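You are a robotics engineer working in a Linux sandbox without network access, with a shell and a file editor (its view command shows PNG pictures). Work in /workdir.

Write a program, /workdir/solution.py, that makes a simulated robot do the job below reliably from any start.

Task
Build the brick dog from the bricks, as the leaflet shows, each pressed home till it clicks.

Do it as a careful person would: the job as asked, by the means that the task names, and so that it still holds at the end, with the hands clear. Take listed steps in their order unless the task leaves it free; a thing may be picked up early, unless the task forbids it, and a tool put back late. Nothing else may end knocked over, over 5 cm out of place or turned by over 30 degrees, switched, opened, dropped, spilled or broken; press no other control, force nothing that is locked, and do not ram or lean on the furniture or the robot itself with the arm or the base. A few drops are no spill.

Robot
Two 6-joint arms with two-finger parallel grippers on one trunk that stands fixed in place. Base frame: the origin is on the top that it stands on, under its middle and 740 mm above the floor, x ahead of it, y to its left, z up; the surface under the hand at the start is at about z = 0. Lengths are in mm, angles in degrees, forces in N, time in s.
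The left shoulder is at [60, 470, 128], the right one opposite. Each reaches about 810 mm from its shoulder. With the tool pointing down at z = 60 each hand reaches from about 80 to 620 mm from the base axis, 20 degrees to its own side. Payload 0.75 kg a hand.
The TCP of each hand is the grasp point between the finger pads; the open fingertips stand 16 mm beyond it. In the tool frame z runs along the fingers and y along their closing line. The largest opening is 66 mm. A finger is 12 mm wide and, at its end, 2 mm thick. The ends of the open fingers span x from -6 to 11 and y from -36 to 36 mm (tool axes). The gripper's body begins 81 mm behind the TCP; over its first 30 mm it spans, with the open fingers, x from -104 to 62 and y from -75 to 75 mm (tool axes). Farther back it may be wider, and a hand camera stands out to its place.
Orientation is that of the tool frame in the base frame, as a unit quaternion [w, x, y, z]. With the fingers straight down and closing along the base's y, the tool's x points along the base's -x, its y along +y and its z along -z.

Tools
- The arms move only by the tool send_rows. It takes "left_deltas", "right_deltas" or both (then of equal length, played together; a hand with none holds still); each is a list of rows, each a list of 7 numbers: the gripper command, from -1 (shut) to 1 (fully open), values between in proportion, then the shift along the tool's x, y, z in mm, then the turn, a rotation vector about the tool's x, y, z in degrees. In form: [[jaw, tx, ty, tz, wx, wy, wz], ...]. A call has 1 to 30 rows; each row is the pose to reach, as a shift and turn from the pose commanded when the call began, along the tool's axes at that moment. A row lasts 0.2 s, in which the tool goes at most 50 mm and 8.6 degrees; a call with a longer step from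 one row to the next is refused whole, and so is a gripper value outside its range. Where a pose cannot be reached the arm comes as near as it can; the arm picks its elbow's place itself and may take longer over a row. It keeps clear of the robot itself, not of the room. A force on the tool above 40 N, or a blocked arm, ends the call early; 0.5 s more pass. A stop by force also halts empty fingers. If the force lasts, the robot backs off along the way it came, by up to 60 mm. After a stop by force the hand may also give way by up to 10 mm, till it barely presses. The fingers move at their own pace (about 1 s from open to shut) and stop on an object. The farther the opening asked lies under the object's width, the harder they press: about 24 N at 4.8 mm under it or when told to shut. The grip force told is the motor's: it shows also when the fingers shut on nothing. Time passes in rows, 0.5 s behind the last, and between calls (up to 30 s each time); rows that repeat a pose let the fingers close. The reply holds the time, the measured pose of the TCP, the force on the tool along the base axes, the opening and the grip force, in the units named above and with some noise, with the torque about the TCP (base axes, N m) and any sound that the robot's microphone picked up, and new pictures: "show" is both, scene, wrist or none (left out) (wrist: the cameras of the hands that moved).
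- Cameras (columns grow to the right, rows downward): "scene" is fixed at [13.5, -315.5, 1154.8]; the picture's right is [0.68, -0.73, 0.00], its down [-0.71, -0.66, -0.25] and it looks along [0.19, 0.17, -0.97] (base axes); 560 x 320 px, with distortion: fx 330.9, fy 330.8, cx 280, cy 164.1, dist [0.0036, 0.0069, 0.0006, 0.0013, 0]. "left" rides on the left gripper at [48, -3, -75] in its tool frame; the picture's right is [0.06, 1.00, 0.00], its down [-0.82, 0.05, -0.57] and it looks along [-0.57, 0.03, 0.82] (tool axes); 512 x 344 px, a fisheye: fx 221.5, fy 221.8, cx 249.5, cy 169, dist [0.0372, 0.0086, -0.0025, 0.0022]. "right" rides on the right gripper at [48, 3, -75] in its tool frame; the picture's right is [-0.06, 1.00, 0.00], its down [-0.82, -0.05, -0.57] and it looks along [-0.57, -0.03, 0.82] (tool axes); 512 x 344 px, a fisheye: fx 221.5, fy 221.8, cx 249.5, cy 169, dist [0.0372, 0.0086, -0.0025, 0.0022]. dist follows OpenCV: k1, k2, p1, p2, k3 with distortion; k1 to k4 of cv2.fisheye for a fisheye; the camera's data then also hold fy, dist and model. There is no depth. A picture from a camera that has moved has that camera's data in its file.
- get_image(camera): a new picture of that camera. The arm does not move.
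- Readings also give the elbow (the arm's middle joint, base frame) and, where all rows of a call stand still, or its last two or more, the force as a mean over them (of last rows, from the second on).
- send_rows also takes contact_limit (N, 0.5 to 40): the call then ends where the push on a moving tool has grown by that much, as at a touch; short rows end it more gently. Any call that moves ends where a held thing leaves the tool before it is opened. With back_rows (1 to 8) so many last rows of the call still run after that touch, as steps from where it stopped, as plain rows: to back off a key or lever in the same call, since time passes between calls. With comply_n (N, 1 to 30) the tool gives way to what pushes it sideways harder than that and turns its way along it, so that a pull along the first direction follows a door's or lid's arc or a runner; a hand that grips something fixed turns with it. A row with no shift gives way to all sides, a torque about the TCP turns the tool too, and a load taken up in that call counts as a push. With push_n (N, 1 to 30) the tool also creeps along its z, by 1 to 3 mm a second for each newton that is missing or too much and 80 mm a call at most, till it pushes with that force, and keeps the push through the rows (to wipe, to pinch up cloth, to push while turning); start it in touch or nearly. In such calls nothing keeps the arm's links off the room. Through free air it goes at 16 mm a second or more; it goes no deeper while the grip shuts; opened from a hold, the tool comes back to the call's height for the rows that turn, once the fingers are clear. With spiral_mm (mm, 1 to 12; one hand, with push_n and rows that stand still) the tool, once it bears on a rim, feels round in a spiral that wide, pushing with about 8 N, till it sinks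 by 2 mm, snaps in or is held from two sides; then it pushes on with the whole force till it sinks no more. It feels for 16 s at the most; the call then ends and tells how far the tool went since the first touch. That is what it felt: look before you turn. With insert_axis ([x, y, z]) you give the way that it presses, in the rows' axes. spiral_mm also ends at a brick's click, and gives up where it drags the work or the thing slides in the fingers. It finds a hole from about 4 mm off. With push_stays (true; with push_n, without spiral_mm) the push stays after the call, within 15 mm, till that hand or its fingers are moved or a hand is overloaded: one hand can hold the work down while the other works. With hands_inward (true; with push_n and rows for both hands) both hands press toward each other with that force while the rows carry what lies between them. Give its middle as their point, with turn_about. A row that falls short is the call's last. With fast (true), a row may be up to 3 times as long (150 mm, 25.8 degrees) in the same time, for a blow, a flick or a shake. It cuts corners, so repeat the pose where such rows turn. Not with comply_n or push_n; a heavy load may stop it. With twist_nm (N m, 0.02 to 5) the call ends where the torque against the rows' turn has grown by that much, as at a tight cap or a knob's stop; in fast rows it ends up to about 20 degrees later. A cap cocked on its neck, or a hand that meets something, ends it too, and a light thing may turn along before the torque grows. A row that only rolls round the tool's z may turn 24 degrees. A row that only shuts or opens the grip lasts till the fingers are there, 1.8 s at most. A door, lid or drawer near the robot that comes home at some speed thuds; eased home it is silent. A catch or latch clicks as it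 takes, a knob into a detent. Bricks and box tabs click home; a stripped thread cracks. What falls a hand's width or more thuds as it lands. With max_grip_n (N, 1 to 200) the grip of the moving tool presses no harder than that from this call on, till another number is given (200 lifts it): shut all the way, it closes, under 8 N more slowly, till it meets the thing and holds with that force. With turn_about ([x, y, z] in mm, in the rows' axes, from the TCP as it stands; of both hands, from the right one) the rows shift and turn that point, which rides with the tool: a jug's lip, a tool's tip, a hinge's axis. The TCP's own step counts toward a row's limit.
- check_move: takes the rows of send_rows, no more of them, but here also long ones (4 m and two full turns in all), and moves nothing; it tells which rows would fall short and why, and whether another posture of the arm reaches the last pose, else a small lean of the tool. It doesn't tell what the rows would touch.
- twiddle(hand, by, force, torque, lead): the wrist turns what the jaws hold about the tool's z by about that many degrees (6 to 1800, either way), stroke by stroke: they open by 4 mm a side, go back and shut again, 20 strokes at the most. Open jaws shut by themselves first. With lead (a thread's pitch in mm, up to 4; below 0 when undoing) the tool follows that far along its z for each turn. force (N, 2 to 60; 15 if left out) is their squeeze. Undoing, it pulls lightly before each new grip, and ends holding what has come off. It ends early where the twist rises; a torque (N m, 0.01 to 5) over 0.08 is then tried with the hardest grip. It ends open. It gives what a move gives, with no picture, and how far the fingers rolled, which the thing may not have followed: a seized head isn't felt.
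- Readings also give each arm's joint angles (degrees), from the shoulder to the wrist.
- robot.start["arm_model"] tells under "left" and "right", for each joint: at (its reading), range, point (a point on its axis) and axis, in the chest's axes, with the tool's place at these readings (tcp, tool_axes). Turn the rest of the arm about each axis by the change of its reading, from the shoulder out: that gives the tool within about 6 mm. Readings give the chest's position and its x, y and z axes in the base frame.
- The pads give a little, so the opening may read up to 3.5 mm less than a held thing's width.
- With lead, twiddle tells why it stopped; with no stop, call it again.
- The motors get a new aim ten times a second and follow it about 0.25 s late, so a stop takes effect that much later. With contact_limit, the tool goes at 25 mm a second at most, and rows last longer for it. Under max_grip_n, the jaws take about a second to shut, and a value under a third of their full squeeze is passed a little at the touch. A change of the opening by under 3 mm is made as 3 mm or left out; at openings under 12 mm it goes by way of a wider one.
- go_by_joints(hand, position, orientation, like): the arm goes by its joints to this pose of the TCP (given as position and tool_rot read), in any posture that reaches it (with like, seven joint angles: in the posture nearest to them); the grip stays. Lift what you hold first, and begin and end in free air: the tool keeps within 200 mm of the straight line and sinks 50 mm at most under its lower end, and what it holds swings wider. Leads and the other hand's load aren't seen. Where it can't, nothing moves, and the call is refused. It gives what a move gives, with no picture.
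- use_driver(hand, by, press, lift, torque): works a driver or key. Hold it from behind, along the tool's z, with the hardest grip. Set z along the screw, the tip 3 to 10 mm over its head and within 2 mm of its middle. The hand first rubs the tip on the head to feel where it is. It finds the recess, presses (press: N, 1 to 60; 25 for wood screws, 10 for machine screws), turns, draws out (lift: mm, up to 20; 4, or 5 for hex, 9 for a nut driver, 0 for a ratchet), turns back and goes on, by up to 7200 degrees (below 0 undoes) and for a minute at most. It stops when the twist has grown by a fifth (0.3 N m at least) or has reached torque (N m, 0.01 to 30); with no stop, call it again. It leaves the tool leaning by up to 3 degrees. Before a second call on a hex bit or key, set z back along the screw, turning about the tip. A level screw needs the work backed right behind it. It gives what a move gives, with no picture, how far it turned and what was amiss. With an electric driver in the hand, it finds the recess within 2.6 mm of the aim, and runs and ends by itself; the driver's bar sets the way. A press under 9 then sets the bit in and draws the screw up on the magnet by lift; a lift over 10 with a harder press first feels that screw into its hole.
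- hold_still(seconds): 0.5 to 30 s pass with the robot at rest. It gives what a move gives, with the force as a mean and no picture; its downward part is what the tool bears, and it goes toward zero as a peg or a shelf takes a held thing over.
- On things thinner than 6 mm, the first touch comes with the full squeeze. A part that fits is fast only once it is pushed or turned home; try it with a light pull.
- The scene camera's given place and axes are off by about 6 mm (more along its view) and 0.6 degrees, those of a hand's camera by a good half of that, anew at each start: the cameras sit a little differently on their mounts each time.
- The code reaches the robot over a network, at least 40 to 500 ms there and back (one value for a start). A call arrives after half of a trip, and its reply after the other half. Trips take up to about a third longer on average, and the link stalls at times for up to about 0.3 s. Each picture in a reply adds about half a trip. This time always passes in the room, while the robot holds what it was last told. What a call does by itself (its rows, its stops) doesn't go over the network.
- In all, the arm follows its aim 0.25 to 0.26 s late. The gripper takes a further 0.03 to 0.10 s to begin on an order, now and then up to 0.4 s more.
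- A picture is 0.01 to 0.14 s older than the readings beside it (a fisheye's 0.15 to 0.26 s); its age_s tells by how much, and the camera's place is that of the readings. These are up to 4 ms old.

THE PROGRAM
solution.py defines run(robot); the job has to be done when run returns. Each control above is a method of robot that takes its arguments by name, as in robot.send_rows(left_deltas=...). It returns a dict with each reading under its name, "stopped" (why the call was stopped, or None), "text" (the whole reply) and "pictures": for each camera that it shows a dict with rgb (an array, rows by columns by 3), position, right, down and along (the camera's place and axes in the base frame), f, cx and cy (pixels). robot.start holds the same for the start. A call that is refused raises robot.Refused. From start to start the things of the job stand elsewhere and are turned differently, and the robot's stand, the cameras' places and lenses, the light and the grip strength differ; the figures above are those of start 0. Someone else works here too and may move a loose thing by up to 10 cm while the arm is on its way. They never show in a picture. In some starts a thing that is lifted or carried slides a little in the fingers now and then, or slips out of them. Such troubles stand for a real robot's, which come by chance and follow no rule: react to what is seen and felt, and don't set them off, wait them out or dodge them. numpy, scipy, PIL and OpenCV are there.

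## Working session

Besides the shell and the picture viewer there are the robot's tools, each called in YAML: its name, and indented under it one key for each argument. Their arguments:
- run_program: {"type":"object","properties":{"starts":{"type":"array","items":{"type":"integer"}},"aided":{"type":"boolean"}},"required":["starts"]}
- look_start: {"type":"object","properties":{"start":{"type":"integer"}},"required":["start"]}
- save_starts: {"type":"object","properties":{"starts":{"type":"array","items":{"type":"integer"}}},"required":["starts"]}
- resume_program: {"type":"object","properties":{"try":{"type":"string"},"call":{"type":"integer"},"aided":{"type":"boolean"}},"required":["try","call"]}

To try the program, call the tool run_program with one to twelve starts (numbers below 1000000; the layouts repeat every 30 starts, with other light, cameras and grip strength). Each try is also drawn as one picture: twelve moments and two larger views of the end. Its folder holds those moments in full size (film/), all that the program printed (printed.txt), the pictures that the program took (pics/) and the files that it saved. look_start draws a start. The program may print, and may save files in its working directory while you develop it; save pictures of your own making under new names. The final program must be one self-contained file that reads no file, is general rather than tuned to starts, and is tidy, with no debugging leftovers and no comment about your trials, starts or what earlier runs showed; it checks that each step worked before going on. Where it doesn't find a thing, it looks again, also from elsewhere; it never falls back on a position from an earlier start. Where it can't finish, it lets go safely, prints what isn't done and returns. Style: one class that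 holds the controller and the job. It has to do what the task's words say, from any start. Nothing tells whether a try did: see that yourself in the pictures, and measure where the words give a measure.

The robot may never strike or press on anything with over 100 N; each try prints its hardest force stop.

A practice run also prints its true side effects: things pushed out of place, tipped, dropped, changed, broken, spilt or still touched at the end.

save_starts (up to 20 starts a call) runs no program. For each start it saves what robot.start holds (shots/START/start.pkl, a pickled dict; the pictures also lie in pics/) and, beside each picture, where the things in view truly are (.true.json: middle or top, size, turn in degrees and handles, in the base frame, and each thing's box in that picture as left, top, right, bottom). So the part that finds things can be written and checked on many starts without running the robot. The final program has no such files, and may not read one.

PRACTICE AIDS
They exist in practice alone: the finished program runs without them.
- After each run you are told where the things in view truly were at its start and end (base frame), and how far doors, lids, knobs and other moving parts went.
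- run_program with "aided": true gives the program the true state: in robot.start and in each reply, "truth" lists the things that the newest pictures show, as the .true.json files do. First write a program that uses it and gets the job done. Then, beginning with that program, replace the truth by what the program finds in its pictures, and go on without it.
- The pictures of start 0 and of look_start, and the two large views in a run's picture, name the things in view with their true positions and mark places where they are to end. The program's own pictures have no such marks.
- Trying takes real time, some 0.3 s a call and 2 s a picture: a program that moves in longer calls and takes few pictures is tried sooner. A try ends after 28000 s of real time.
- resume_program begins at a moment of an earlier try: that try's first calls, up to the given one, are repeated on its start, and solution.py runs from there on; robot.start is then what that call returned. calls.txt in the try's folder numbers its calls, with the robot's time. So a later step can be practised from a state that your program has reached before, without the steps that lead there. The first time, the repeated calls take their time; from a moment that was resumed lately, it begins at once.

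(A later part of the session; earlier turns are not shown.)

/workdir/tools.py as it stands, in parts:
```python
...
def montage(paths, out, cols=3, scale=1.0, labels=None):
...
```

run_program:
  starts: [146,147,148,149,150,151,152,153,154,155,156,157]

```text
start 146: the program ran to its end; ended at 1597 s after 724 calls; force stops 2, the hardest at 40 N; side effects: none; picture: runs/059_start146/film.png
truly, at the start (base frame, mm): green base plate middle [394.0, -81.0, 5.0], turned 61.0 degrees; white two-by-four brick middle [196.0, -351.0, 12.0], turned 39.0 degrees; white two-by-four brick middle [147.0, -152.0, 12.0], turned 81.0 degrees; red round brick middle [245.0, -111.0, 12.0], turned 45.0 degrees; orange two-by-two brick middle [363.0, -386.0, 12.0], turned -29.0 degrees; orange two-by-two brick middle [329.0, -289.0, 12.0], turned -45.0 degrees; white two-by-eight brick middle [155.0, -3.0, 12.0], turned 172.0 degrees; orange two-by-two brick middle [254.0, -445.0, 12.0], turned -28.0 degrees; black two-by-three brick middle [166.0, 165.0, 12.0], turned 47.0 degrees; orange two-by-three brick middle [351.0, 64.0, 12.0], turned -168.0 degrees; orange two-by-two sloped brick middle [154.0, 63.0, 12.0], turned -144.0 degrees; blue two-by-three building plate middle [428.0, -414.0, 5.0], turned -89.0 degrees; white one-by-two brick middle [459.0, 179.0, 12.0], turned 53.0 degrees; white two-by-four brick middle [392.0, -298.0, 12.0], turned -102.0 degrees; orange two-by-four brick middle [72.0, 277.0, 12.0], turned -27.0 degrees; black round plate middle [288.0, -378.0, 5.0], turned 112.0 degrees
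truly, at the end (base frame, mm): green base plate middle [386.0, -97.0, 5.0], turned 63.0 degrees; white two-by-four brick middle [400.0, -69.0, 101.0], turned 63.0 degrees; white two-by-four brick middle [357.0, -154.0, 18.0], turned -27.0 degrees; red round brick middle [422.0, -26.0, 18.0], turned 63.0 degrees; orange two-by-two brick middle [400.0, -69.0, 37.0], turned 63.0 degrees; orange two-by-two brick middle [357.0, -154.0, 37.0], turned -117.0 degrees; white two-by-eight brick middle [379.0, -111.0, 57.0], turned -117.0 degrees; orange two-by-two brick middle [357.0, -154.0, 76.0], turned 63.0 degrees; black two-by-three brick middle [375.0, -119.0, 76.0], turned 63.0 degrees; orange two-by-three brick middle [397.0, -76.0, 76.0], turned -117.0 degrees; orange two-by-two sloped brick middle [357.0, -154.0, 95.0], turned 64.0 degrees; blue two-by-three building plate middle [397.0, -76.0, 89.0], turned -117.0 degrees; white one-by-two brick middle [354.0, -162.0, 114.0], turned -26.0 degrees; white two-by-four brick middle [400.0, -69.0, 18.0], turned 153.0 degrees; orange two-by-four brick middle [393.0, -83.0, 121.0], turned -27.0 degrees; black round plate middle [407.0, -54.0, 114.0], turned 153.0 degrees
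The dog is built, and every piece has clicked home.

start 147: the program ran to its end; ended at 1536 s after 712 calls; force stops 0; side effects: none; picture: runs/059_start147/film.png
truly, at the start (base frame, mm): green base plate middle [338.0, -159.0, 5.0], turned -90.0 degrees; white two-by-four brick middle [269.0, -518.0, 12.0], turned -100.0 degrees; white two-by-four brick middle [245.0, -432.0, 12.0], turned 168.0 degrees; red round brick middle [343.0, -352.0, 12.0], turned -155.0 degrees; orange two-by-two brick middle [444.0, -101.0, 12.0], turned -166.0 degrees; orange two-by-two brick middle [458.0, -163.0, 12.0], turned -133.0 degrees; white two-by-eight brick middle [340.0, 4.0, 12.0], turned -4.0 degrees; orange two-by-two brick middle [264.0, -370.0, 12.0], turned 51.0 degrees; black two-by-three brick middle [153.0, -168.0, 12.0], turned 80.0 degrees; orange two-by-three brick middle [251.0, 110.0, 12.0], turned -11.0 degrees; orange two-by-two sloped brick middle [336.0, 162.0, 12.0], turned 24.0 degrees; blue two-by-three building plate middle [407.0, -330.0, 5.0], turned -14.0 degrees; white one-by-two brick middle [323.0, 284.0, 12.0], turned -172.0 degrees; white two-by-four brick middle [443.0, -527.0, 12.0], turned -25.0 degrees; orange two-by-four brick middle [253.0, 214.0, 12.0], turned -93.0 degrees; black round plate middle [223.0, -186.0, 5.0], turned -69.0 degrees
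truly, at the end (base frame, mm): green base plate middle [326.0, -156.0, 5.0], turned -88.0 degrees; white two-by-four brick middle [325.0, -124.0, 18.0], turned 2.0 degrees; white two-by-four brick middle [325.0, -124.0, 101.0], turned -88.0 degrees; red round brick middle [324.0, -76.0, 18.0], turned -88.0 degrees; orange two-by-two brick middle [325.0, -124.0, 37.0], turned -178.0 degrees; orange two-by-two brick middle [328.0, -220.0, 37.0], turned -178.0 degrees; white two-by-eight brick middle [327.0, -172.0, 57.0], turned 92.0 degrees; orange two-by-two brick middle [328.0, -220.0, 76.0], turned 92.0 degrees; black two-by-three brick middle [327.0, -180.0, 76.0], turned 92.0 degrees; orange two-by-three brick middle [325.0, -132.0, 76.0], turned -88.0 degrees; orange two-by-two sloped brick middle [328.0, -220.0, 95.0], turned 92.0 degrees; blue two-by-three building plate middle [325.0, -132.0, 89.0], turned 92.0 degrees; white one-by-two brick middle [328.0, -228.0, 114.0], turned -178.0 degrees; white two-by-four brick middle [328.0, -220.0, 18.0], turned 2.0 degrees; orange two-by-four brick middle [325.0, -140.0, 121.0], turned -178.0 degrees; black round plate middle [325.0, -108.0, 114.0], turned -179.0 degrees
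The dog is built, and every piece has clicked home.

start 148: the program ran to its end; ended at 1738 s after 691 calls; force stops 0; side effects: none; picture: runs/059_start148/film.png
truly, at the start (base frame, mm): green base plate middle [334.0, -134.0, 5.0], turned 90.0 degrees; white two-by-four brick middle [82.0, -621.0, 12.0], turned 169.0 degrees; white two-by-four brick middle [408.0, -537.0, 12.0], turned -88.0 degrees; red round brick middle [367.0, -462.0, 12.0], turned -9.0 degrees; orange two-by-two brick middle [451.0, -262.0, 12.0], turned 108.0 degrees; orange two-by-two brick middle [243.0, -460.0, 12.0], turned 103.0 degrees; white two-by-eight brick middle [224.0, -358.0, 12.0], turned 10.0 degrees; orange two-by-two brick middle [483.0, -327.0, 12.0], turned -166.0 degrees; black two-by-three brick middle [528.0, 47.0, 12.0], turned 150.0 degrees; orange two-by-three brick middle [340.0, -280.0, 12.0], turned -150.0 degrees; orange two-by-two sloped brick middle [494.0, 136.0, 12.0], turned 90.0 degrees; blue two-by-three building plate middle [304.0, -559.0, 5.0], turned 147.0 degrees; white one-by-two brick middle [121.0, 57.0, 12.0], turned 123.0 degrees; white two-by-four brick middle [503.0, -518.0, 12.0], turned -84.0 degrees; orange two-by-four brick middle [464.0, -191.0, 12.0], turned 34.0 degrees; black round plate middle [277.0, -673.0, 5.0], turned -27.0 degrees
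truly, at the end (base frame, mm): green base plate middle [330.0, -139.0, 5.0], turned 91.0 degrees; white two-by-four brick middle [330.0, -107.0, 101.0], turned -89.0 degrees; white two-by-four brick middle [332.0, -203.0, 18.0], turned 1.0 degrees; red round brick middle [329.0, -59.0, 18.0], turned 91.0 degrees; orange two-by-two brick middle [332.0, -203.0, 37.0], turned 1.0 degrees; orange two-by-two brick middle [330.0, -107.0, 37.0], turned 91.0 degrees; white two-by-eight brick middle [331.0, -155.0, 57.0], turned 91.0 degrees; orange two-by-two brick middle [330.0, -123.0, 140.0], turned 1.0 degrees; black two-by-three brick middle [331.0, -163.0, 76.0], turned 91.0 degrees; orange two-by-three brick middle [330.0, -115.0, 76.0], turned -89.0 degrees; orange two-by-two sloped brick middle [332.0, -203.0, 95.0], turned 91.0 degrees; blue two-by-three building plate middle [330.0, -115.0, 89.0], turned -89.0 degrees; white one-by-two brick middle [332.0, -211.0, 114.0], turned -179.0 degrees; white two-by-four brick middle [330.0, -107.0, 18.0], turned 1.0 degrees; orange two-by-four brick middle [330.0, -123.0, 121.0], turned 1.0 degrees; black round plate middle [329.0, -91.0, 114.0], turned 91.0 degrees
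Trying again: the orange 2x4 does not find its studs
The dog is built, and every piece has clicked home.

start 149: the program ran to its end; ended at 1546 s after 620 calls; force stops 0; side effects: none; picture: runs/059_start149/film.png
truly, at the start (base frame, mm): green base plate middle [301.0, -123.0, 5.0], turned -88.0 degrees; white two-by-four brick middle [208.0, -206.0, 12.0], turned -87.0 degrees; white two-by-four brick middle [441.0, -252.0, 12.0], turned 64.0 degrees; red round brick middle [168.0, -382.0, 12.0], turned -85.0 degrees; orange two-by-two brick middle [398.0, -133.0, 12.0], turned 142.0 degrees; orange two-by-two brick middle [118.0, -218.0, 12.0], turned 94.0 degrees; white two-by-eight brick middle [354.0, 238.0, 12.0], turned -73.0 degrees; orange two-by-two brick middle [176.0, -283.0, 12.0], turned 96.0 degrees; black two-by-three brick middle [408.0, 99.0, 12.0], turned 19.0 degrees; orange two-by-three brick middle [416.0, 11.0, 12.0], turned -19.0 degrees; orange two-by-two sloped brick middle [89.0, 147.0, 12.0], turned -28.0 degrees; blue two-by-three building plate middle [243.0, -286.0, 5.0], turned -50.0 degrees; white one-by-two brick middle [169.0, 136.0, 12.0], turned -118.0 degrees; white two-by-four brick middle [233.0, -527.0, 12.0], turned 120.0 degrees; orange two-by-four brick middle [127.0, -22.0, 12.0], turned -147.0 degrees; black round plate middle [537.0, -518.0, 5.0], turned -159.0 degrees
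truly, at the end (base frame, mm): green base plate middle [296.0, -134.0, 5.0], turned -86.0 degrees; white two-by-four brick middle [300.0, -198.0, 18.0], turned -176.0 degrees; white two-by-four brick middle [294.0, -102.0, 18.0], turned 4.0 degrees; red round brick middle [291.0, -54.0, 18.0], turned -86.0 degrees; orange two-by-two brick middle [300.0, -198.0, 37.0], turned -176.0 degrees; orange two-by-two brick middle [294.0, -102.0, 37.0], turned 4.0 degrees; white two-by-eight brick middle [297.0, -150.0, 57.0], turned -86.0 degrees; orange two-by-two brick middle [300.0, -198.0, 76.0], turned 94.0 degrees; black two-by-three brick middle [298.0, -158.0, 76.0], turned -86.0 degrees; orange two-by-three brick middle [294.0, -110.0, 76.0], turned -86.0 degrees; orange two-by-two sloped brick middle [300.0, -198.0, 95.0], turned 94.0 degrees; blue two-by-three building plate middle [294.0, -110.0, 89.0], turned -86.0 degrees; white one-by-two brick middle [301.0, -206.0, 114.0], turned -176.0 degrees; white two-by-four brick middle [294.0, -102.0, 101.0], turned -86.0 degrees; orange two-by-four brick middle [295.0, -118.0, 121.0], turned -176.0 degrees; black round plate middle [293.0, -86.0, 114.0], turned -86.0 degrees
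The dog is built, and every piece has clicked home.

start 150: the program ran to its end; ended at 1845 s after 869 calls; force stops 0; side effects: none; picture: runs/059_start150/film.png
truly, at the start (base frame, mm): green base plate middle [302.0, -206.0, 5.0], turned 89.0 degrees; white two-by-four brick middle [417.0, -166.0, 12.0], turned 79.0 degrees; white two-by-four brick middle [180.0, -271.0, 12.0], turned 28.0 degrees; red round brick middle [248.0, -575.0, 12.0], turned -33.0 degrees; orange two-by-two brick middle [161.0, -353.0, 12.0], turned -154.0 degrees; orange two-by-two brick middle [300.0, -418.0, 12.0], turned 51.0 degrees; white two-by-eight brick middle [100.0, -116.0, 12.0], turned 19.0 degrees; orange two-by-two brick middle [314.0, -638.0, 12.0], turned -177.0 degrees; black two-by-three brick middle [162.0, 131.0, 12.0], turned 53.0 degrees; orange two-by-three brick middle [327.0, -61.0, 12.0], turned 41.0 degrees; orange two-by-two sloped brick middle [240.0, 117.0, 12.0], turned 65.0 degrees; blue two-by-three building plate middle [389.0, -401.0, 5.0], turned -170.0 degrees; white one-by-two brick middle [303.0, 122.0, 12.0], turned -92.0 degrees; white two-by-four brick middle [423.0, -288.0, 12.0], turned -121.0 degrees; orange two-by-four brick middle [282.0, 270.0, 12.0], turned 83.0 degrees; black round plate middle [178.0, -500.0, 5.0], turned 95.0 degrees
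truly, at the end (base frame, mm): green base plate middle [303.0, -210.0, 5.0], turned 89.0 degrees; white two-by-four brick middle [304.0, -178.0, 101.0], turned 89.0 degrees; white two-by-four brick middle [304.0, -178.0, 18.0], turned -1.0 degrees; red round brick middle [305.0, -130.0, 18.0], turned 89.0 degrees; orange two-by-two brick middle [304.0, -178.0, 37.0], turned 179.0 degrees; orange two-by-two brick middle [302.0, -274.0, 37.0], turned -1.0 degrees; white two-by-eight brick middle [303.0, -226.0, 57.0], turned 89.0 degrees; orange two-by-two brick middle [302.0, -274.0, 76.0], turned 179.0 degrees; black two-by-three brick middle [303.0, -234.0, 76.0], turned 89.0 degrees; orange two-by-three brick middle [304.0, -186.0, 76.0], turned 89.0 degrees; orange two-by-two sloped brick middle [302.0, -274.0, 95.0], turned 89.0 degrees; blue two-by-three building plate middle [304.0, -186.0, 89.0], turned -91.0 degrees; white one-by-two brick middle [302.0, -282.0, 114.0], turned 179.0 degrees; white two-by-four brick middle [302.0, -274.0, 18.0], turned 179.0 degrees; orange two-by-four brick middle [303.0, -194.0, 121.0], turned -1.0 degrees; black round plate middle [304.0, -162.0, 114.0], turned 179.0 degrees
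Trying again: the white 2x4 does not find its studs
Trying again: a move was stopped
Trying again: the plate is not where it was
The dog is built, and every piece has clicked home.

start 151: the program ran to its end; ended at 1281 s after 640 calls; force stops 0; side effects: none; picture: runs/059_start151/film.png
truly, at the start (base frame, mm): green base plate middle [322.0, -6.0, 5.0], turned -93.0 degrees; white two-by-four brick middle [179.0, -53.0, 12.0], turned -53.0 degrees; white two-by-four brick middle [424.0, -215.0, 12.0], turned 106.0 degrees; red round brick middle [326.0, -209.0, 12.0], turned -128.0 degrees; orange two-by-two brick middle [258.0, -372.0, 12.0], turned -96.0 degrees; orange two-by-two brick middle [181.0, -171.0, 12.0], turned 37.0 degrees; white two-by-eight brick middle [492.0, 328.0, 12.0], turned -110.0 degrees; orange two-by-two brick middle [115.0, -186.0, 12.0], turned 105.0 degrees; black two-by-three brick middle [443.0, -87.0, 12.0], turned -13.0 degrees; orange two-by-three brick middle [331.0, 231.0, 12.0], turned 55.0 degrees; orange two-by-two sloped brick middle [242.0, 160.0, 12.0], turned -127.0 degrees; blue two-by-three building plate middle [99.0, -268.0, 5.0], turned 138.0 degrees; white one-by-two brick middle [364.0, 306.0, 12.0], turned 171.0 degrees; white two-by-four brick middle [230.0, -469.0, 12.0], turned 177.0 degrees; orange two-by-four brick middle [193.0, 300.0, 12.0], turned -77.0 degrees; black round plate middle [419.0, -414.0, 5.0], turned -66.0 degrees
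truly, at the end (base frame, mm): green base plate middle [313.0, -11.0, 5.0], turned -93.0 degrees; white two-by-four brick middle [316.0, 53.0, 18.0], turned -3.0 degrees; white two-by-four brick middle [311.0, -43.0, 18.0], turned -3.0 degrees; red round brick middle [308.0, -91.0, 18.0], turned -93.0 degrees; orange two-by-two brick middle [312.0, -27.0, 140.0], turned -3.0 degrees; orange two-by-two brick middle [316.0, 53.0, 76.0], turned 87.0 degrees; white two-by-eight brick middle [314.0, 5.0, 57.0], turned -93.0 degrees; orange two-by-two brick middle [311.0, -43.0, 37.0], turned -3.0 degrees; black two-by-three brick middle [314.0, 13.0, 76.0], turned 87.0 degrees; orange two-by-three brick middle [311.0, -35.0, 76.0], turned 87.0 degrees; orange two-by-two sloped brick middle [316.0, 53.0, 95.0], turned -93.0 degrees; blue two-by-three building plate middle [311.0, -35.0, 89.0], turned 87.0 degrees; white one-by-two brick middle [317.0, 61.0, 114.0], turned 176.0 degrees; white two-by-four brick middle [311.0, -43.0, 101.0], turned -93.0 degrees; orange two-by-four brick middle [312.0, -27.0, 121.0], turned 177.0 degrees; black round plate middle [310.0, -59.0, 114.0], turned -3.0 degrees
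Trying again: the fingers do not get down beside the white 2x4
Trying again: the orange 2x2 does not find its studs
The dog is built, and every piece has clicked home.

start 152: the program ran to its end; ended at 1479 s after 682 calls; force stops 1, the hardest at 42 N; side effects: none; picture: runs/059_start152/film.png
truly, at the start (base frame, mm): green base plate middle [243.0, 126.0, 5.0], turned 97.0 degrees; white two-by-four brick middle [305.0, -319.0, 12.0], turned -86.0 degrees; white two-by-four brick middle [156.0, -15.0, 12.0], turned 177.0 degrees; red round brick middle [63.0, -276.0, 12.0], turned -39.0 degrees; orange two-by-two brick middle [272.0, -192.0, 12.0], turned -58.0 degrees; orange two-by-two brick middle [139.0, -218.0, 12.0], turned 119.0 degrees; white two-by-eight brick middle [438.0, 118.0, 12.0], turned -151.0 degrees; orange two-by-two brick middle [355.0, -403.0, 12.0], turned -140.0 degrees; black two-by-three brick middle [208.0, 370.0, 12.0], turned -42.0 degrees; orange two-by-three brick middle [343.0, -203.0, 12.0], turned -144.0 degrees; orange two-by-two sloped brick middle [335.0, 286.0, 12.0], turned -35.0 degrees; blue two-by-three building plate middle [547.0, -436.0, 5.0], turned -83.0 degrees; white one-by-two brick middle [356.0, 217.0, 12.0], turned -42.0 degrees; white two-by-four brick middle [374.0, -49.0, 12.0], turned -31.0 degrees; orange two-by-four brick middle [456.0, 23.0, 12.0], turned -11.0 degrees; black round plate middle [210.0, -345.0, 5.0], turned -60.0 degrees
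truly, at the end (base frame, mm): green base plate middle [242.0, 112.0, 5.0], turned 97.0 degrees; white two-by-four brick middle [245.0, 81.0, 101.0], turned -83.0 degrees; white two-by-four brick middle [234.0, 176.0, 18.0], turned -173.0 degrees; red round brick middle [251.0, 33.0, 18.0], turned -83.0 degrees; orange two-by-two brick middle [244.0, 96.0, 140.0], turned 97.0 degrees; white two-by-eight brick middle [240.0, 128.0, 57.0], turned 97.0 degrees; black two-by-three brick middle [239.0, 136.0, 76.0], turned -83.0 degrees; orange two-by-two sloped brick middle [234.0, 176.0, 95.0], turned -83.0 degrees; blue two-by-three building plate middle [245.0, 89.0, 89.0], turned -84.0 degrees; white one-by-two brick middle [233.0, 184.0, 114.0], turned -174.0 degrees; white two-by-four brick middle [245.0, 81.0, 18.0], turned 6.0 degrees; orange two-by-four brick middle [244.0, 96.0, 121.0], turned -173.0 degrees; black round plate middle [247.0, 65.0, 114.0], turned -83.0 degrees; black two-by-two sloped brick middle [276.0, 100.0, 140.0], turned 7.0 degrees; black two-by-two sloped brick middle [212.0, 93.0, 140.0], turned -174.0 degrees; golden dog picture middle [269.0, 480.0, 16.0], turned -90.0 degrees
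The dog is built, and every piece has clicked home.

start 153: the program ran to its end; ended at 2093 s after 993 calls; force stops 7, the hardest at 45 N; side effects: none; picture: runs/059_start153/film.png
truly, at the start (base frame, mm): green base plate middle [68.0, -169.0, 5.0], turned -170.0 degrees; white two-by-four brick middle [319.0, -462.0, 12.0], turned -21.0 degrees; white two-by-four brick middle [279.0, -610.0, 12.0], turned -31.0 degrees; red round brick middle [257.0, -355.0, 12.0], turned -100.0 degrees; orange two-by-two brick middle [224.0, -526.0, 12.0], turned -27.0 degrees; orange two-by-two brick middle [377.0, -569.0, 12.0], turned -113.0 degrees; white two-by-eight brick middle [402.0, -55.0, 12.0], turned 11.0 degrees; orange two-by-two brick middle [298.0, -222.0, 12.0], turned 82.0 degrees; black two-by-three brick middle [365.0, -209.0, 12.0], turned 116.0 degrees; orange two-by-three brick middle [160.0, 40.0, 12.0], turned -62.0 degrees; orange two-by-two sloped brick middle [329.0, 49.0, 12.0], turned -111.0 degrees; blue two-by-three building plate middle [-12.0, -338.0, 5.0], turned 75.0 degrees; white one-by-two brick middle [329.0, -149.0, 12.0], turned -148.0 degrees; white two-by-four brick middle [378.0, -384.0, 12.0], turned 175.0 degrees; orange two-by-four brick middle [413.0, 173.0, 12.0], turned 22.0 degrees; black round plate middle [402.0, -274.0, 5.0], turned 58.0 degrees
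truly, at the end (base frame, mm): green base plate middle [64.0, -172.0, 5.0], turned -168.0 degrees; white two-by-four brick middle [32.0, -178.0, 101.0], turned 12.0 degrees; white two-by-four brick middle [126.0, -159.0, 18.0], turned 102.0 degrees; red round brick middle [-15.0, -188.0, 18.0], turned 101.0 degrees; orange two-by-two brick middle [48.0, -175.0, 140.0], turned 12.0 degrees; orange two-by-two brick middle [126.0, -159.0, 37.0], turned 12.0 degrees; white two-by-eight brick middle [79.0, -169.0, 57.0], turned 12.0 degrees; black two-by-three brick middle [87.0, -167.0, 76.0], turned 12.0 degrees; orange two-by-two sloped brick middle [126.0, -159.0, 95.0], turned -168.0 degrees; white one-by-two brick middle [134.0, -158.0, 114.0], turned 102.0 degrees; white two-by-four brick middle [32.0, -178.0, 18.0], turned -78.0 degrees; orange two-by-four brick middle [48.0, -175.0, 121.0], turned -78.0 degrees; black round plate middle [16.0, -181.0, 114.0], turned 12.0 degrees; orange two-by-two brick middle [126.0, -159.0, 76.0], turned -169.0 degrees; black two-by-two sloped brick middle [54.0, -206.0, 141.0], turned -78.0 degrees; black two-by-two sloped brick middle [41.0, -143.0, 139.0], turned 101.0 degrees
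The dog is built, and every piece has clicked home.

start 154: the program ran to its end; ended at 1507 s after 809 calls; force stops 0; side effects: none; picture: runs/059_start154/film.png
truly, at the start (base frame, mm): green base plate middle [186.0, -194.0, 5.0], turned 41.0 degrees; white two-by-four brick middle [441.0, -153.0, 12.0], turned 99.0 degrees; white two-by-four brick middle [356.0, -229.0, 12.0], turned 88.0 degrees; red round brick middle [214.0, -452.0, 12.0], turned 74.0 degrees; orange two-by-two brick middle [116.0, -357.0, 12.0], turned -138.0 degrees; orange two-by-two brick middle [421.0, -227.0, 12.0], turned 16.0 degrees; white two-by-eight brick middle [177.0, 196.0, 12.0], turned -64.0 degrees; orange two-by-two brick middle [217.0, -328.0, 12.0], turned -72.0 degrees; black two-by-three brick middle [372.0, -119.0, 12.0], turned -110.0 degrees; orange two-by-three brick middle [425.0, 113.0, 12.0], turned -48.0 degrees; orange two-by-two sloped brick middle [273.0, 260.0, 12.0], turned 170.0 degrees; blue two-by-three building plate middle [316.0, -375.0, 5.0], turned -116.0 degrees; white one-by-two brick middle [252.0, 61.0, 12.0], turned -158.0 degrees; white two-by-four brick middle [461.0, -404.0, 12.0], turned 157.0 degrees; orange two-by-four brick middle [276.0, 345.0, 12.0], turned -174.0 degrees; black round plate middle [393.0, -511.0, 5.0], turned -130.0 degrees
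truly, at the end (base frame, mm): green base plate middle [181.0, -200.0, 5.0], turned 43.0 degrees; white two-by-four brick middle [205.0, -178.0, 101.0], turned 43.0 degrees; white two-by-four brick middle [205.0, -178.0, 18.0], turned 133.0 degrees; red round brick middle [240.0, -145.0, 18.0], turned 133.0 degrees; orange two-by-two brick middle [134.0, -243.0, 76.0], turned -137.0 degrees; orange two-by-two brick middle [134.0, -243.0, 37.0], turned 43.0 degrees; white two-by-eight brick middle [170.0, -210.0, 57.0], turned -137.0 degrees; orange two-by-two brick middle [205.0, -178.0, 37.0], turned -47.0 degrees; black two-by-three brick middle [164.0, -216.0, 76.0], turned -137.0 degrees; orange two-by-three brick middle [199.0, -183.0, 76.0], turned -137.0 degrees; orange two-by-two sloped brick middle [134.0, -243.0, 95.0], turned 43.0 degrees; blue two-by-three building plate middle [199.0, -183.0, 89.0], turned -137.0 degrees; white one-by-two brick middle [129.0, -248.0, 114.0], turned 133.0 degrees; white two-by-four brick middle [134.0, -243.0, 18.0], turned -47.0 degrees; orange two-by-four brick middle [193.0, -189.0, 121.0], turned 133.0 degrees; black round plate middle [217.0, -167.0, 114.0], turned -137.0 degrees
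The dog is built, and every piece has clicked home.

start 155: the program ran to its end; ended at 1525 s after 646 calls; force stops 0; side effects: none; picture: runs/059_start155/film.png
truly, at the start (base frame, mm): green base plate middle [271.0, -93.0, 5.0], turned 22.0 degrees; white two-by-four brick middle [283.0, -384.0, 12.0], turned -158.0 degrees; white two-by-four brick middle [355.0, -214.0, 12.0], turned 16.0 degrees; red round brick middle [437.0, -54.0, 12.0], turned -157.0 degrees; orange two-by-two brick middle [354.0, -317.0, 12.0], turned 9.0 degrees; orange two-by-two brick middle [82.0, -329.0, 12.0], turned -72.0 degrees; white two-by-eight brick middle [286.0, 73.0, 12.0], turned 51.0 degrees; orange two-by-two brick middle [180.0, -316.0, 12.0], turned 100.0 degrees; black two-by-three brick middle [308.0, 191.0, 12.0], turned -36.0 degrees; orange two-by-three brick middle [461.0, 75.0, 12.0], turned 58.0 degrees; orange two-by-two sloped brick middle [195.0, 257.0, 12.0], turned 83.0 degrees; blue two-by-three building plate middle [455.0, -414.0, 5.0], turned 111.0 degrees; white one-by-two brick middle [536.0, 247.0, 12.0], turned -38.0 degrees; white two-by-four brick middle [469.0, -275.0, 12.0], turned -76.0 degrees; orange two-by-four brick middle [110.0, 159.0, 12.0], turned -66.0 degrees; black round plate middle [273.0, -553.0, 5.0], turned 126.0 degrees
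truly, at the end (base frame, mm): green base plate middle [262.0, -105.0, 5.0], turned 22.0 degrees; white two-by-four brick middle [202.0, -128.0, 18.0], turned -68.0 degrees; white two-by-four brick middle [291.0, -93.0, 18.0], turned 112.0 degrees; red round brick middle [336.0, -75.0, 18.0], turned 112.0 degrees; orange two-by-two brick middle [202.0, -128.0, 37.0], turned 112.0 degrees; orange two-by-two brick middle [202.0, -128.0, 76.0], turned -158.0 degrees; white two-by-eight brick middle [247.0, -111.0, 57.0], turned 22.0 degrees; orange two-by-two brick middle [291.0, -93.0, 37.0], turned -158.0 degrees; black two-by-three brick middle [239.0, -113.0, 76.0], turned -158.0 degrees; orange two-by-three brick middle [284.0, -96.0, 76.0], turned 22.0 degrees; orange two-by-two sloped brick middle [202.0, -128.0, 95.0], turned 22.0 degrees; blue two-by-three building plate middle [284.0, -95.0, 89.0], turned -158.0 degrees; white one-by-two brick middle [195.0, -131.0, 114.0], turned 112.0 degrees; white two-by-four brick middle [291.0, -92.0, 101.0], turned -158.0 degrees; orange two-by-four brick middle [276.0, -98.0, 121.0], turned -68.0 degrees; black round plate middle [306.0, -86.0, 114.0], turned 112.0 degrees
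The dog is built, and every piece has clicked home.

start 156: the program ran to its end; ended at 1531 s after 660 calls; force stops 0; side effects: none; picture: runs/059_start156/film.png
truly, at the start (base frame, mm): green base plate middle [311.0, -112.0, 5.0], turned -88.0 degrees; white two-by-four brick middle [472.0, -307.0, 12.0], turned -94.0 degrees; white two-by-four brick middle [508.0, -454.0, 12.0], turned -38.0 degrees; red round brick middle [244.0, -517.0, 12.0], turned 116.0 degrees; orange two-by-two brick middle [352.0, -245.0, 12.0], turned -110.0 degrees; orange two-by-two brick middle [405.0, -503.0, 12.0], turned -49.0 degrees; white two-by-eight brick middle [405.0, 107.0, 12.0], turned -111.0 degrees; orange two-by-two brick middle [463.0, -63.0, 12.0], turned 41.0 degrees; black two-by-three brick middle [178.0, 12.0, 12.0], turned 96.0 degrees; orange two-by-three brick middle [319.0, 42.0, 12.0], turned -109.0 degrees; orange two-by-two sloped brick middle [303.0, 345.0, 12.0], turned -16.0 degrees; blue two-by-three building plate middle [281.0, -265.0, 5.0], turned 120.0 degrees; white one-by-two brick middle [392.0, -30.0, 12.0], turned 56.0 degrees; white two-by-four brick middle [283.0, -366.0, 12.0], turned 112.0 degrees; orange two-by-four brick middle [568.0, 195.0, 12.0], turned 79.0 degrees; black round plate middle [157.0, -190.0, 5.0], turned -128.0 degrees
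truly, at the end (base frame, mm): green base plate middle [304.0, -119.0, 5.0], turned -87.0 degrees; white two-by-four brick middle [302.0, -87.0, 18.0], turned -177.0 degrees; white two-by-four brick middle [308.0, -183.0, 18.0], turned 3.0 degrees; red round brick middle [299.0, -39.0, 18.0], turned 93.0 degrees; orange two-by-two brick middle [308.0, -183.0, 37.0], turned -177.0 degrees; orange two-by-two brick middle [302.0, -87.0, 37.0], turned 93.0 degrees; white two-by-eight brick middle [305.0, -135.0, 57.0], turned -87.0 degrees; orange two-by-two brick middle [308.0, -183.0, 76.0], turned 93.0 degrees; black two-by-three brick middle [305.0, -143.0, 76.0], turned 93.0 degrees; orange two-by-three brick middle [303.0, -95.0, 76.0], turned -87.0 degrees; orange two-by-two sloped brick middle [308.0, -182.0, 95.0], turned 93.0 degrees; blue two-by-three building plate middle [303.0, -95.0, 89.0], turned -87.0 degrees; white one-by-two brick middle [308.0, -190.0, 114.0], turned -177.0 degrees; white two-by-four brick middle [302.0, -87.0, 101.0], turned 93.0 degrees; orange two-by-four brick middle [303.0, -103.0, 121.0], turned -177.0 degrees; black round plate middle [301.0, -71.0, 114.0], turned -87.0 degrees
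The dog is built, and every piece has clicked home.

start 157: the program ran to its end; ended at 1424 s after 670 calls; force stops 0; side effects: none; picture: runs/059_start157/film.png
truly, at the start (base frame, mm): green base plate middle [271.0, -68.0, 5.0], turned 26.0 degrees; white two-by-four brick middle [310.0, -280.0, 12.0], turned 168.0 degrees; white two-by-four brick middle [347.0, -350.0, 12.0], turned -22.0 degrees; red round brick middle [296.0, -194.0, 12.0], turned -145.0 degrees; orange two-by-two brick middle [143.0, -199.0, 12.0], turned -124.0 degrees; orange two-by-two brick middle [195.0, -459.0, 12.0], turned 161.0 degrees; white two-by-eight brick middle [542.0, 154.0, 12.0], turned -32.0 degrees; orange two-by-two brick middle [431.0, -193.0, 12.0], turned -94.0 degrees; black two-by-three brick middle [463.0, -135.0, 12.0], turned 168.0 degrees; orange two-by-three brick middle [453.0, -1.0, 12.0], turned -66.0 degrees; orange two-by-two sloped brick middle [299.0, 191.0, 12.0], turned 90.0 degrees; blue two-by-three building plate middle [207.0, -559.0, 5.0], turned -39.0 degrees; white one-by-two brick middle [183.0, 174.0, 12.0], turned 97.0 degrees; white two-by-four brick middle [354.0, -471.0, 12.0], turned -146.0 degrees; orange two-by-four brick middle [402.0, 77.0, 12.0], turned 131.0 degrees; black round plate middle [280.0, -522.0, 5.0], turned -73.0 degrees
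truly, at the end (base frame, mm): green base plate middle [269.0, -76.0, 5.0], turned 29.0 degrees; white two-by-four brick middle [297.0, -61.0, 18.0], turned -61.0 degrees; white two-by-four brick middle [297.0, -61.0, 101.0], turned 29.0 degrees; red round brick middle [339.0, -38.0, 18.0], turned -151.0 degrees; orange two-by-two brick middle [213.0, -107.0, 37.0], turned -61.0 degrees; orange two-by-two brick middle [283.0, -69.0, 140.0], turned -61.0 degrees; white two-by-eight brick middle [255.0, -84.0, 57.0], turned 29.0 degrees; orange two-by-two brick middle [297.0, -61.0, 37.0], turned 29.0 degrees; black two-by-three brick middle [248.0, -88.0, 76.0], turned 29.0 degrees; orange two-by-three brick middle [290.0, -65.0, 76.0], turned 29.0 degrees; orange two-by-two sloped brick middle [213.0, -107.0, 95.0], turned 29.0 degrees; blue two-by-three building plate middle [290.0, -65.0, 89.0], turned 29.0 degrees; white one-by-two brick middle [206.0, -111.0, 114.0], turned 119.0 degrees; white two-by-four brick middle [213.0, -107.0, 18.0], turned -61.0 degrees; orange two-by-four brick middle [283.0, -69.0, 121.0], turned 119.0 degrees; black round plate middle [311.0, -53.0, 114.0], turned -61.0 degrees
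Trying again: the white 2x4 is not under the fingers
Trying again: a move was stopped
The dog is built, and every piece has clicked home.
```

```bash
cd /workdir && cmp solution.py tmp/final_059.py && echo same && ls runs | grep 059 && ls runs/059_start153 && cat runs/059_start153/printed.txt | tail -30
```

```text
same
059_start146
059_start147
059_start148
059_start149
059_start150
059_start151
059_start152
059_start153
059_start154
059_start155
059_start156
059_start157
calls.txt
film
film.png
pics
printed.txt
solution.py
The dog is built, and every piece has clicked home.
```

View /workdir/runs/059_start153/film.png

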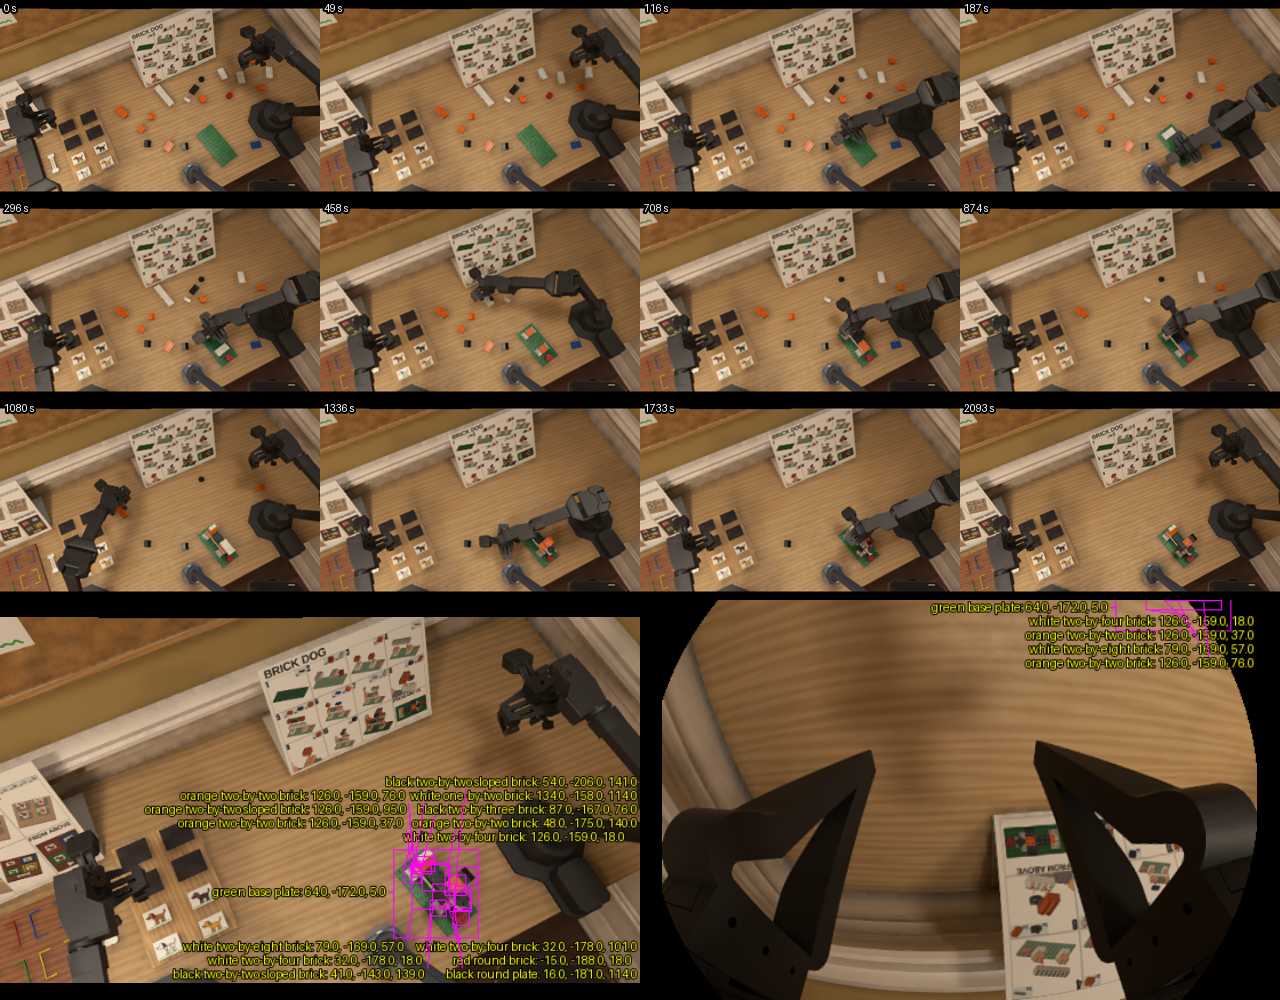

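```bash
cd /workdir && cat pf.py && ls runs/059_start153/pics | tail -20 && ls runs/059_start153/pics | wc -l && tail -80 runs/059_start153/calls.txt | cut -c1-220
```

```text
from dev import *
import sys,glob,os,re
run=sys.argv[1]; a,b=int(sys.argv[2]),int(sys.argv[3]); kw=eval('dict(%s)'%','.join(sys.argv[4:]))
fs=sorted((int(re.match(r'\d+',os.path.basename(f)).group()),f) for f in glob.glob('runs/%s/pics/*.png'%run))
fs=[x for x in fs if a<=x[0]<=b][::kw.get('step',1)]
box=kw.get('box',(0,0,512,344)); S=kw.get('S',0.5)
ims=[cv2.resize((255*(cv2.imread(f)/255.)**0.7).astype(np.uint8)[box[1]:box[3],box[0]:box[2]],None,fx=S,fy=S,interpolation=cv2.INTER_AREA if S<1 else cv2.INTER_CUBIC) for _,f in fs]
print(len(ims)); montage(ims,'tmp/a.png',kw.get('cols',6),labels=[str(c) for c,_ in fs])
843_right.json
843_right.png
862_right.json
862_right.png
874_right.json
874_right.png
890_right.json
890_right.png
908_right.json
908_right.png
928_right.json
928_right.png
941_right.json
941_right.png
956_right.json
956_right.png
974_right.json
974_right.png
987_right.json
987_right.png
494
914 1920.7 s send_rows
915 1921.5 s send_rows
916 1922.8 s send_rows
917 1924.7 s send_rows
918 1928.6 s send_rows
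919 1930.8 s send_rows
920 1934.3 s send_rows
921 1937.5 s send_rows
922 1939.2 s send_rows
923 1940.9 s send_rows
924 1942.6 s send_rows
925 1943.5 s send_rows
926 1944.4 s send_rows
927 1945.3 s send_rows
928 1946.6 s send_rows
929 1948.5 s send_rows
930 1956.9 s send_rows
931 1960.6 s send_rows
932 1962.7 s send_rows
933 1966.2 s send_rows
934 1967.9 s send_rows
935 1969.6 s send_rows
936 1970.5 s send_rows
937 1971.3 s send_rows
938 1972.2 s send_rows
939 1973.1 s send_rows
940 1974.2 s send_rows
941 1975.1 s send_rows
942 1977.0 s send_rows
943 1984.9 s send_rows
944 1989.2 s send_rows
945 1990.1 s go_by_joints
946 1991.2 s send_rows
947 1993.4 s send_rows
948 1995.4 s send_rows
949 1998.5 s send_rows
950 2002.3 s send_rows
951 2005.5 s send_rows
952 2006.9 s send_rows
953 2009.1 s send_rows
954 2015.0 s send_rows
955 2016.8 s send_rows
956 2020.4 s send_rows
957 2024.0 s send_rows
958 2025.5 s send_rows
959 2029.5 s send_rows
960 2032.6 s send_rows
961 2035.3 s send_rows
962 2035.5 s get_image
963 2037.2 s send_rows
964 2038.1 s send_rows
965 2039.0 s send_rows
966 2040.2 s send_rows
967 2042.3 s send_rows
968 2047.5 s send_rows
969 2049.6 s send_rows
970 2052.9 s send_rows
971 2056.0 s send_rows
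972 2059.1 s send_rows
973 2060.8 s send_rows
974 2062.5 s send_rows
975 2063.4 s send_rows
976 2064.3 s send_rows
977 2065.2 s send_rows
978 2066.1 s send_rows
979 2067.0 s send_rows
980 2067.8 s send_rows
981 2068.8 s send_rows
982 2069.9 s send_rows
983 2070.8 s send_rows
984 2072.7 s send_rows
985 2075.4 s send_rows
986 2076.3 s go_by_joints
987 2077.4 s send_rows
988 2079.5 s send_rows
989 2083.0 s send_rows
990 2084.7 s send_rows
991 2086.4 s send_rows
992 2088.3 s send_rows
993 2092.5 s send_rows
```

```bash
cd /workdir && ls runs/059_start153/pics/*.png | sed 's/.*\///' | sort -n | tail -14 && python pf.py 059_start153 920 1100 S=0.9 cols=3
```

```text
956_right.png
974_right.png
987_right.png
1000_right.png
1015_right.png
1016_right.png
1018_right.png
1022_right.png
1024_right.png
1025_right.png
1027_right.png
1032_right.png
1038_right.png
1057_right.png
16
```

View /workdir/tmp/a.png

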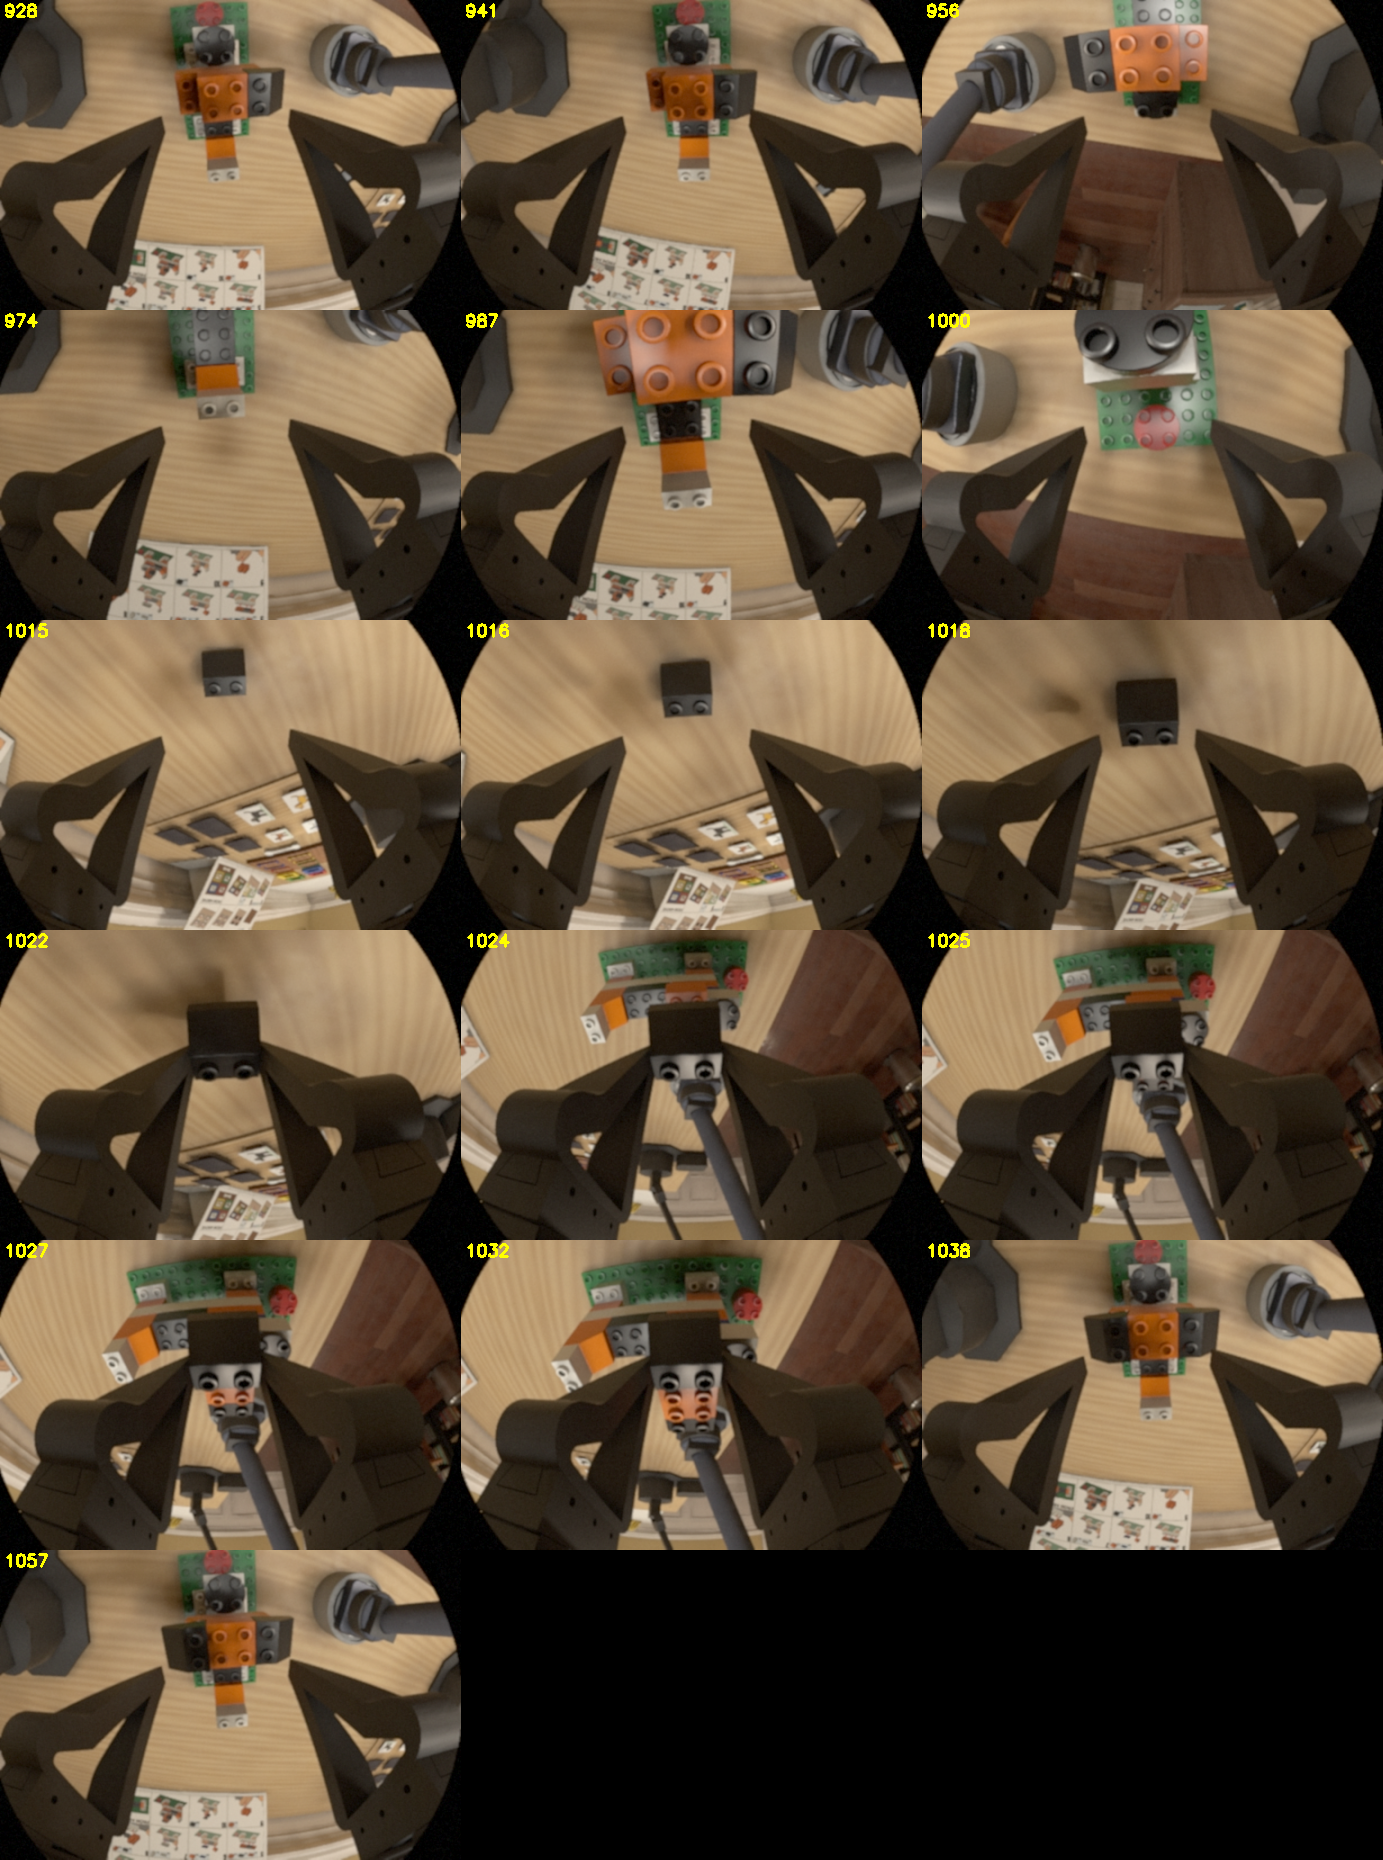

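```bash
cd /workdir && cat > t_end.py <<'E'
from dev import *
import glob,os,re,sys
run=sys.argv[1]
ims=[];lab=[]
for d in sorted(glob.glob('runs/%s_start*'%run)):
    fs=sorted((int(re.match(r'\d+',os.path.basename(f)).group()),f) for f in glob.glob(d+'/pics/*.png') if 'scene' not in f)
    f=fs[-1][1]
    im=(255*(cv2.imread(f)/255.)**0.7).astype(np.uint8)[0:230,130:380]
    ims.append(cv2.resize(im,None,fx=1.4,fy=1.4,interpolation=cv2.INTER_CUBIC)); lab.append(d.split('start')[1]+' '+os.path.basename(f)[:-4])
montage(ims,'tmp/a.png',4,labels=lab)
E
python t_end.py 059; ls runs/059_start153/film
```

```text
00_0s.png
01_49s.png
02_116s.png
03_187s.png
04_296s.png
05_458s.png
06_708s.png
07_874s.png
08_1080s.png
09_1336s.png
10_1733s.png
11_2093s.png
```

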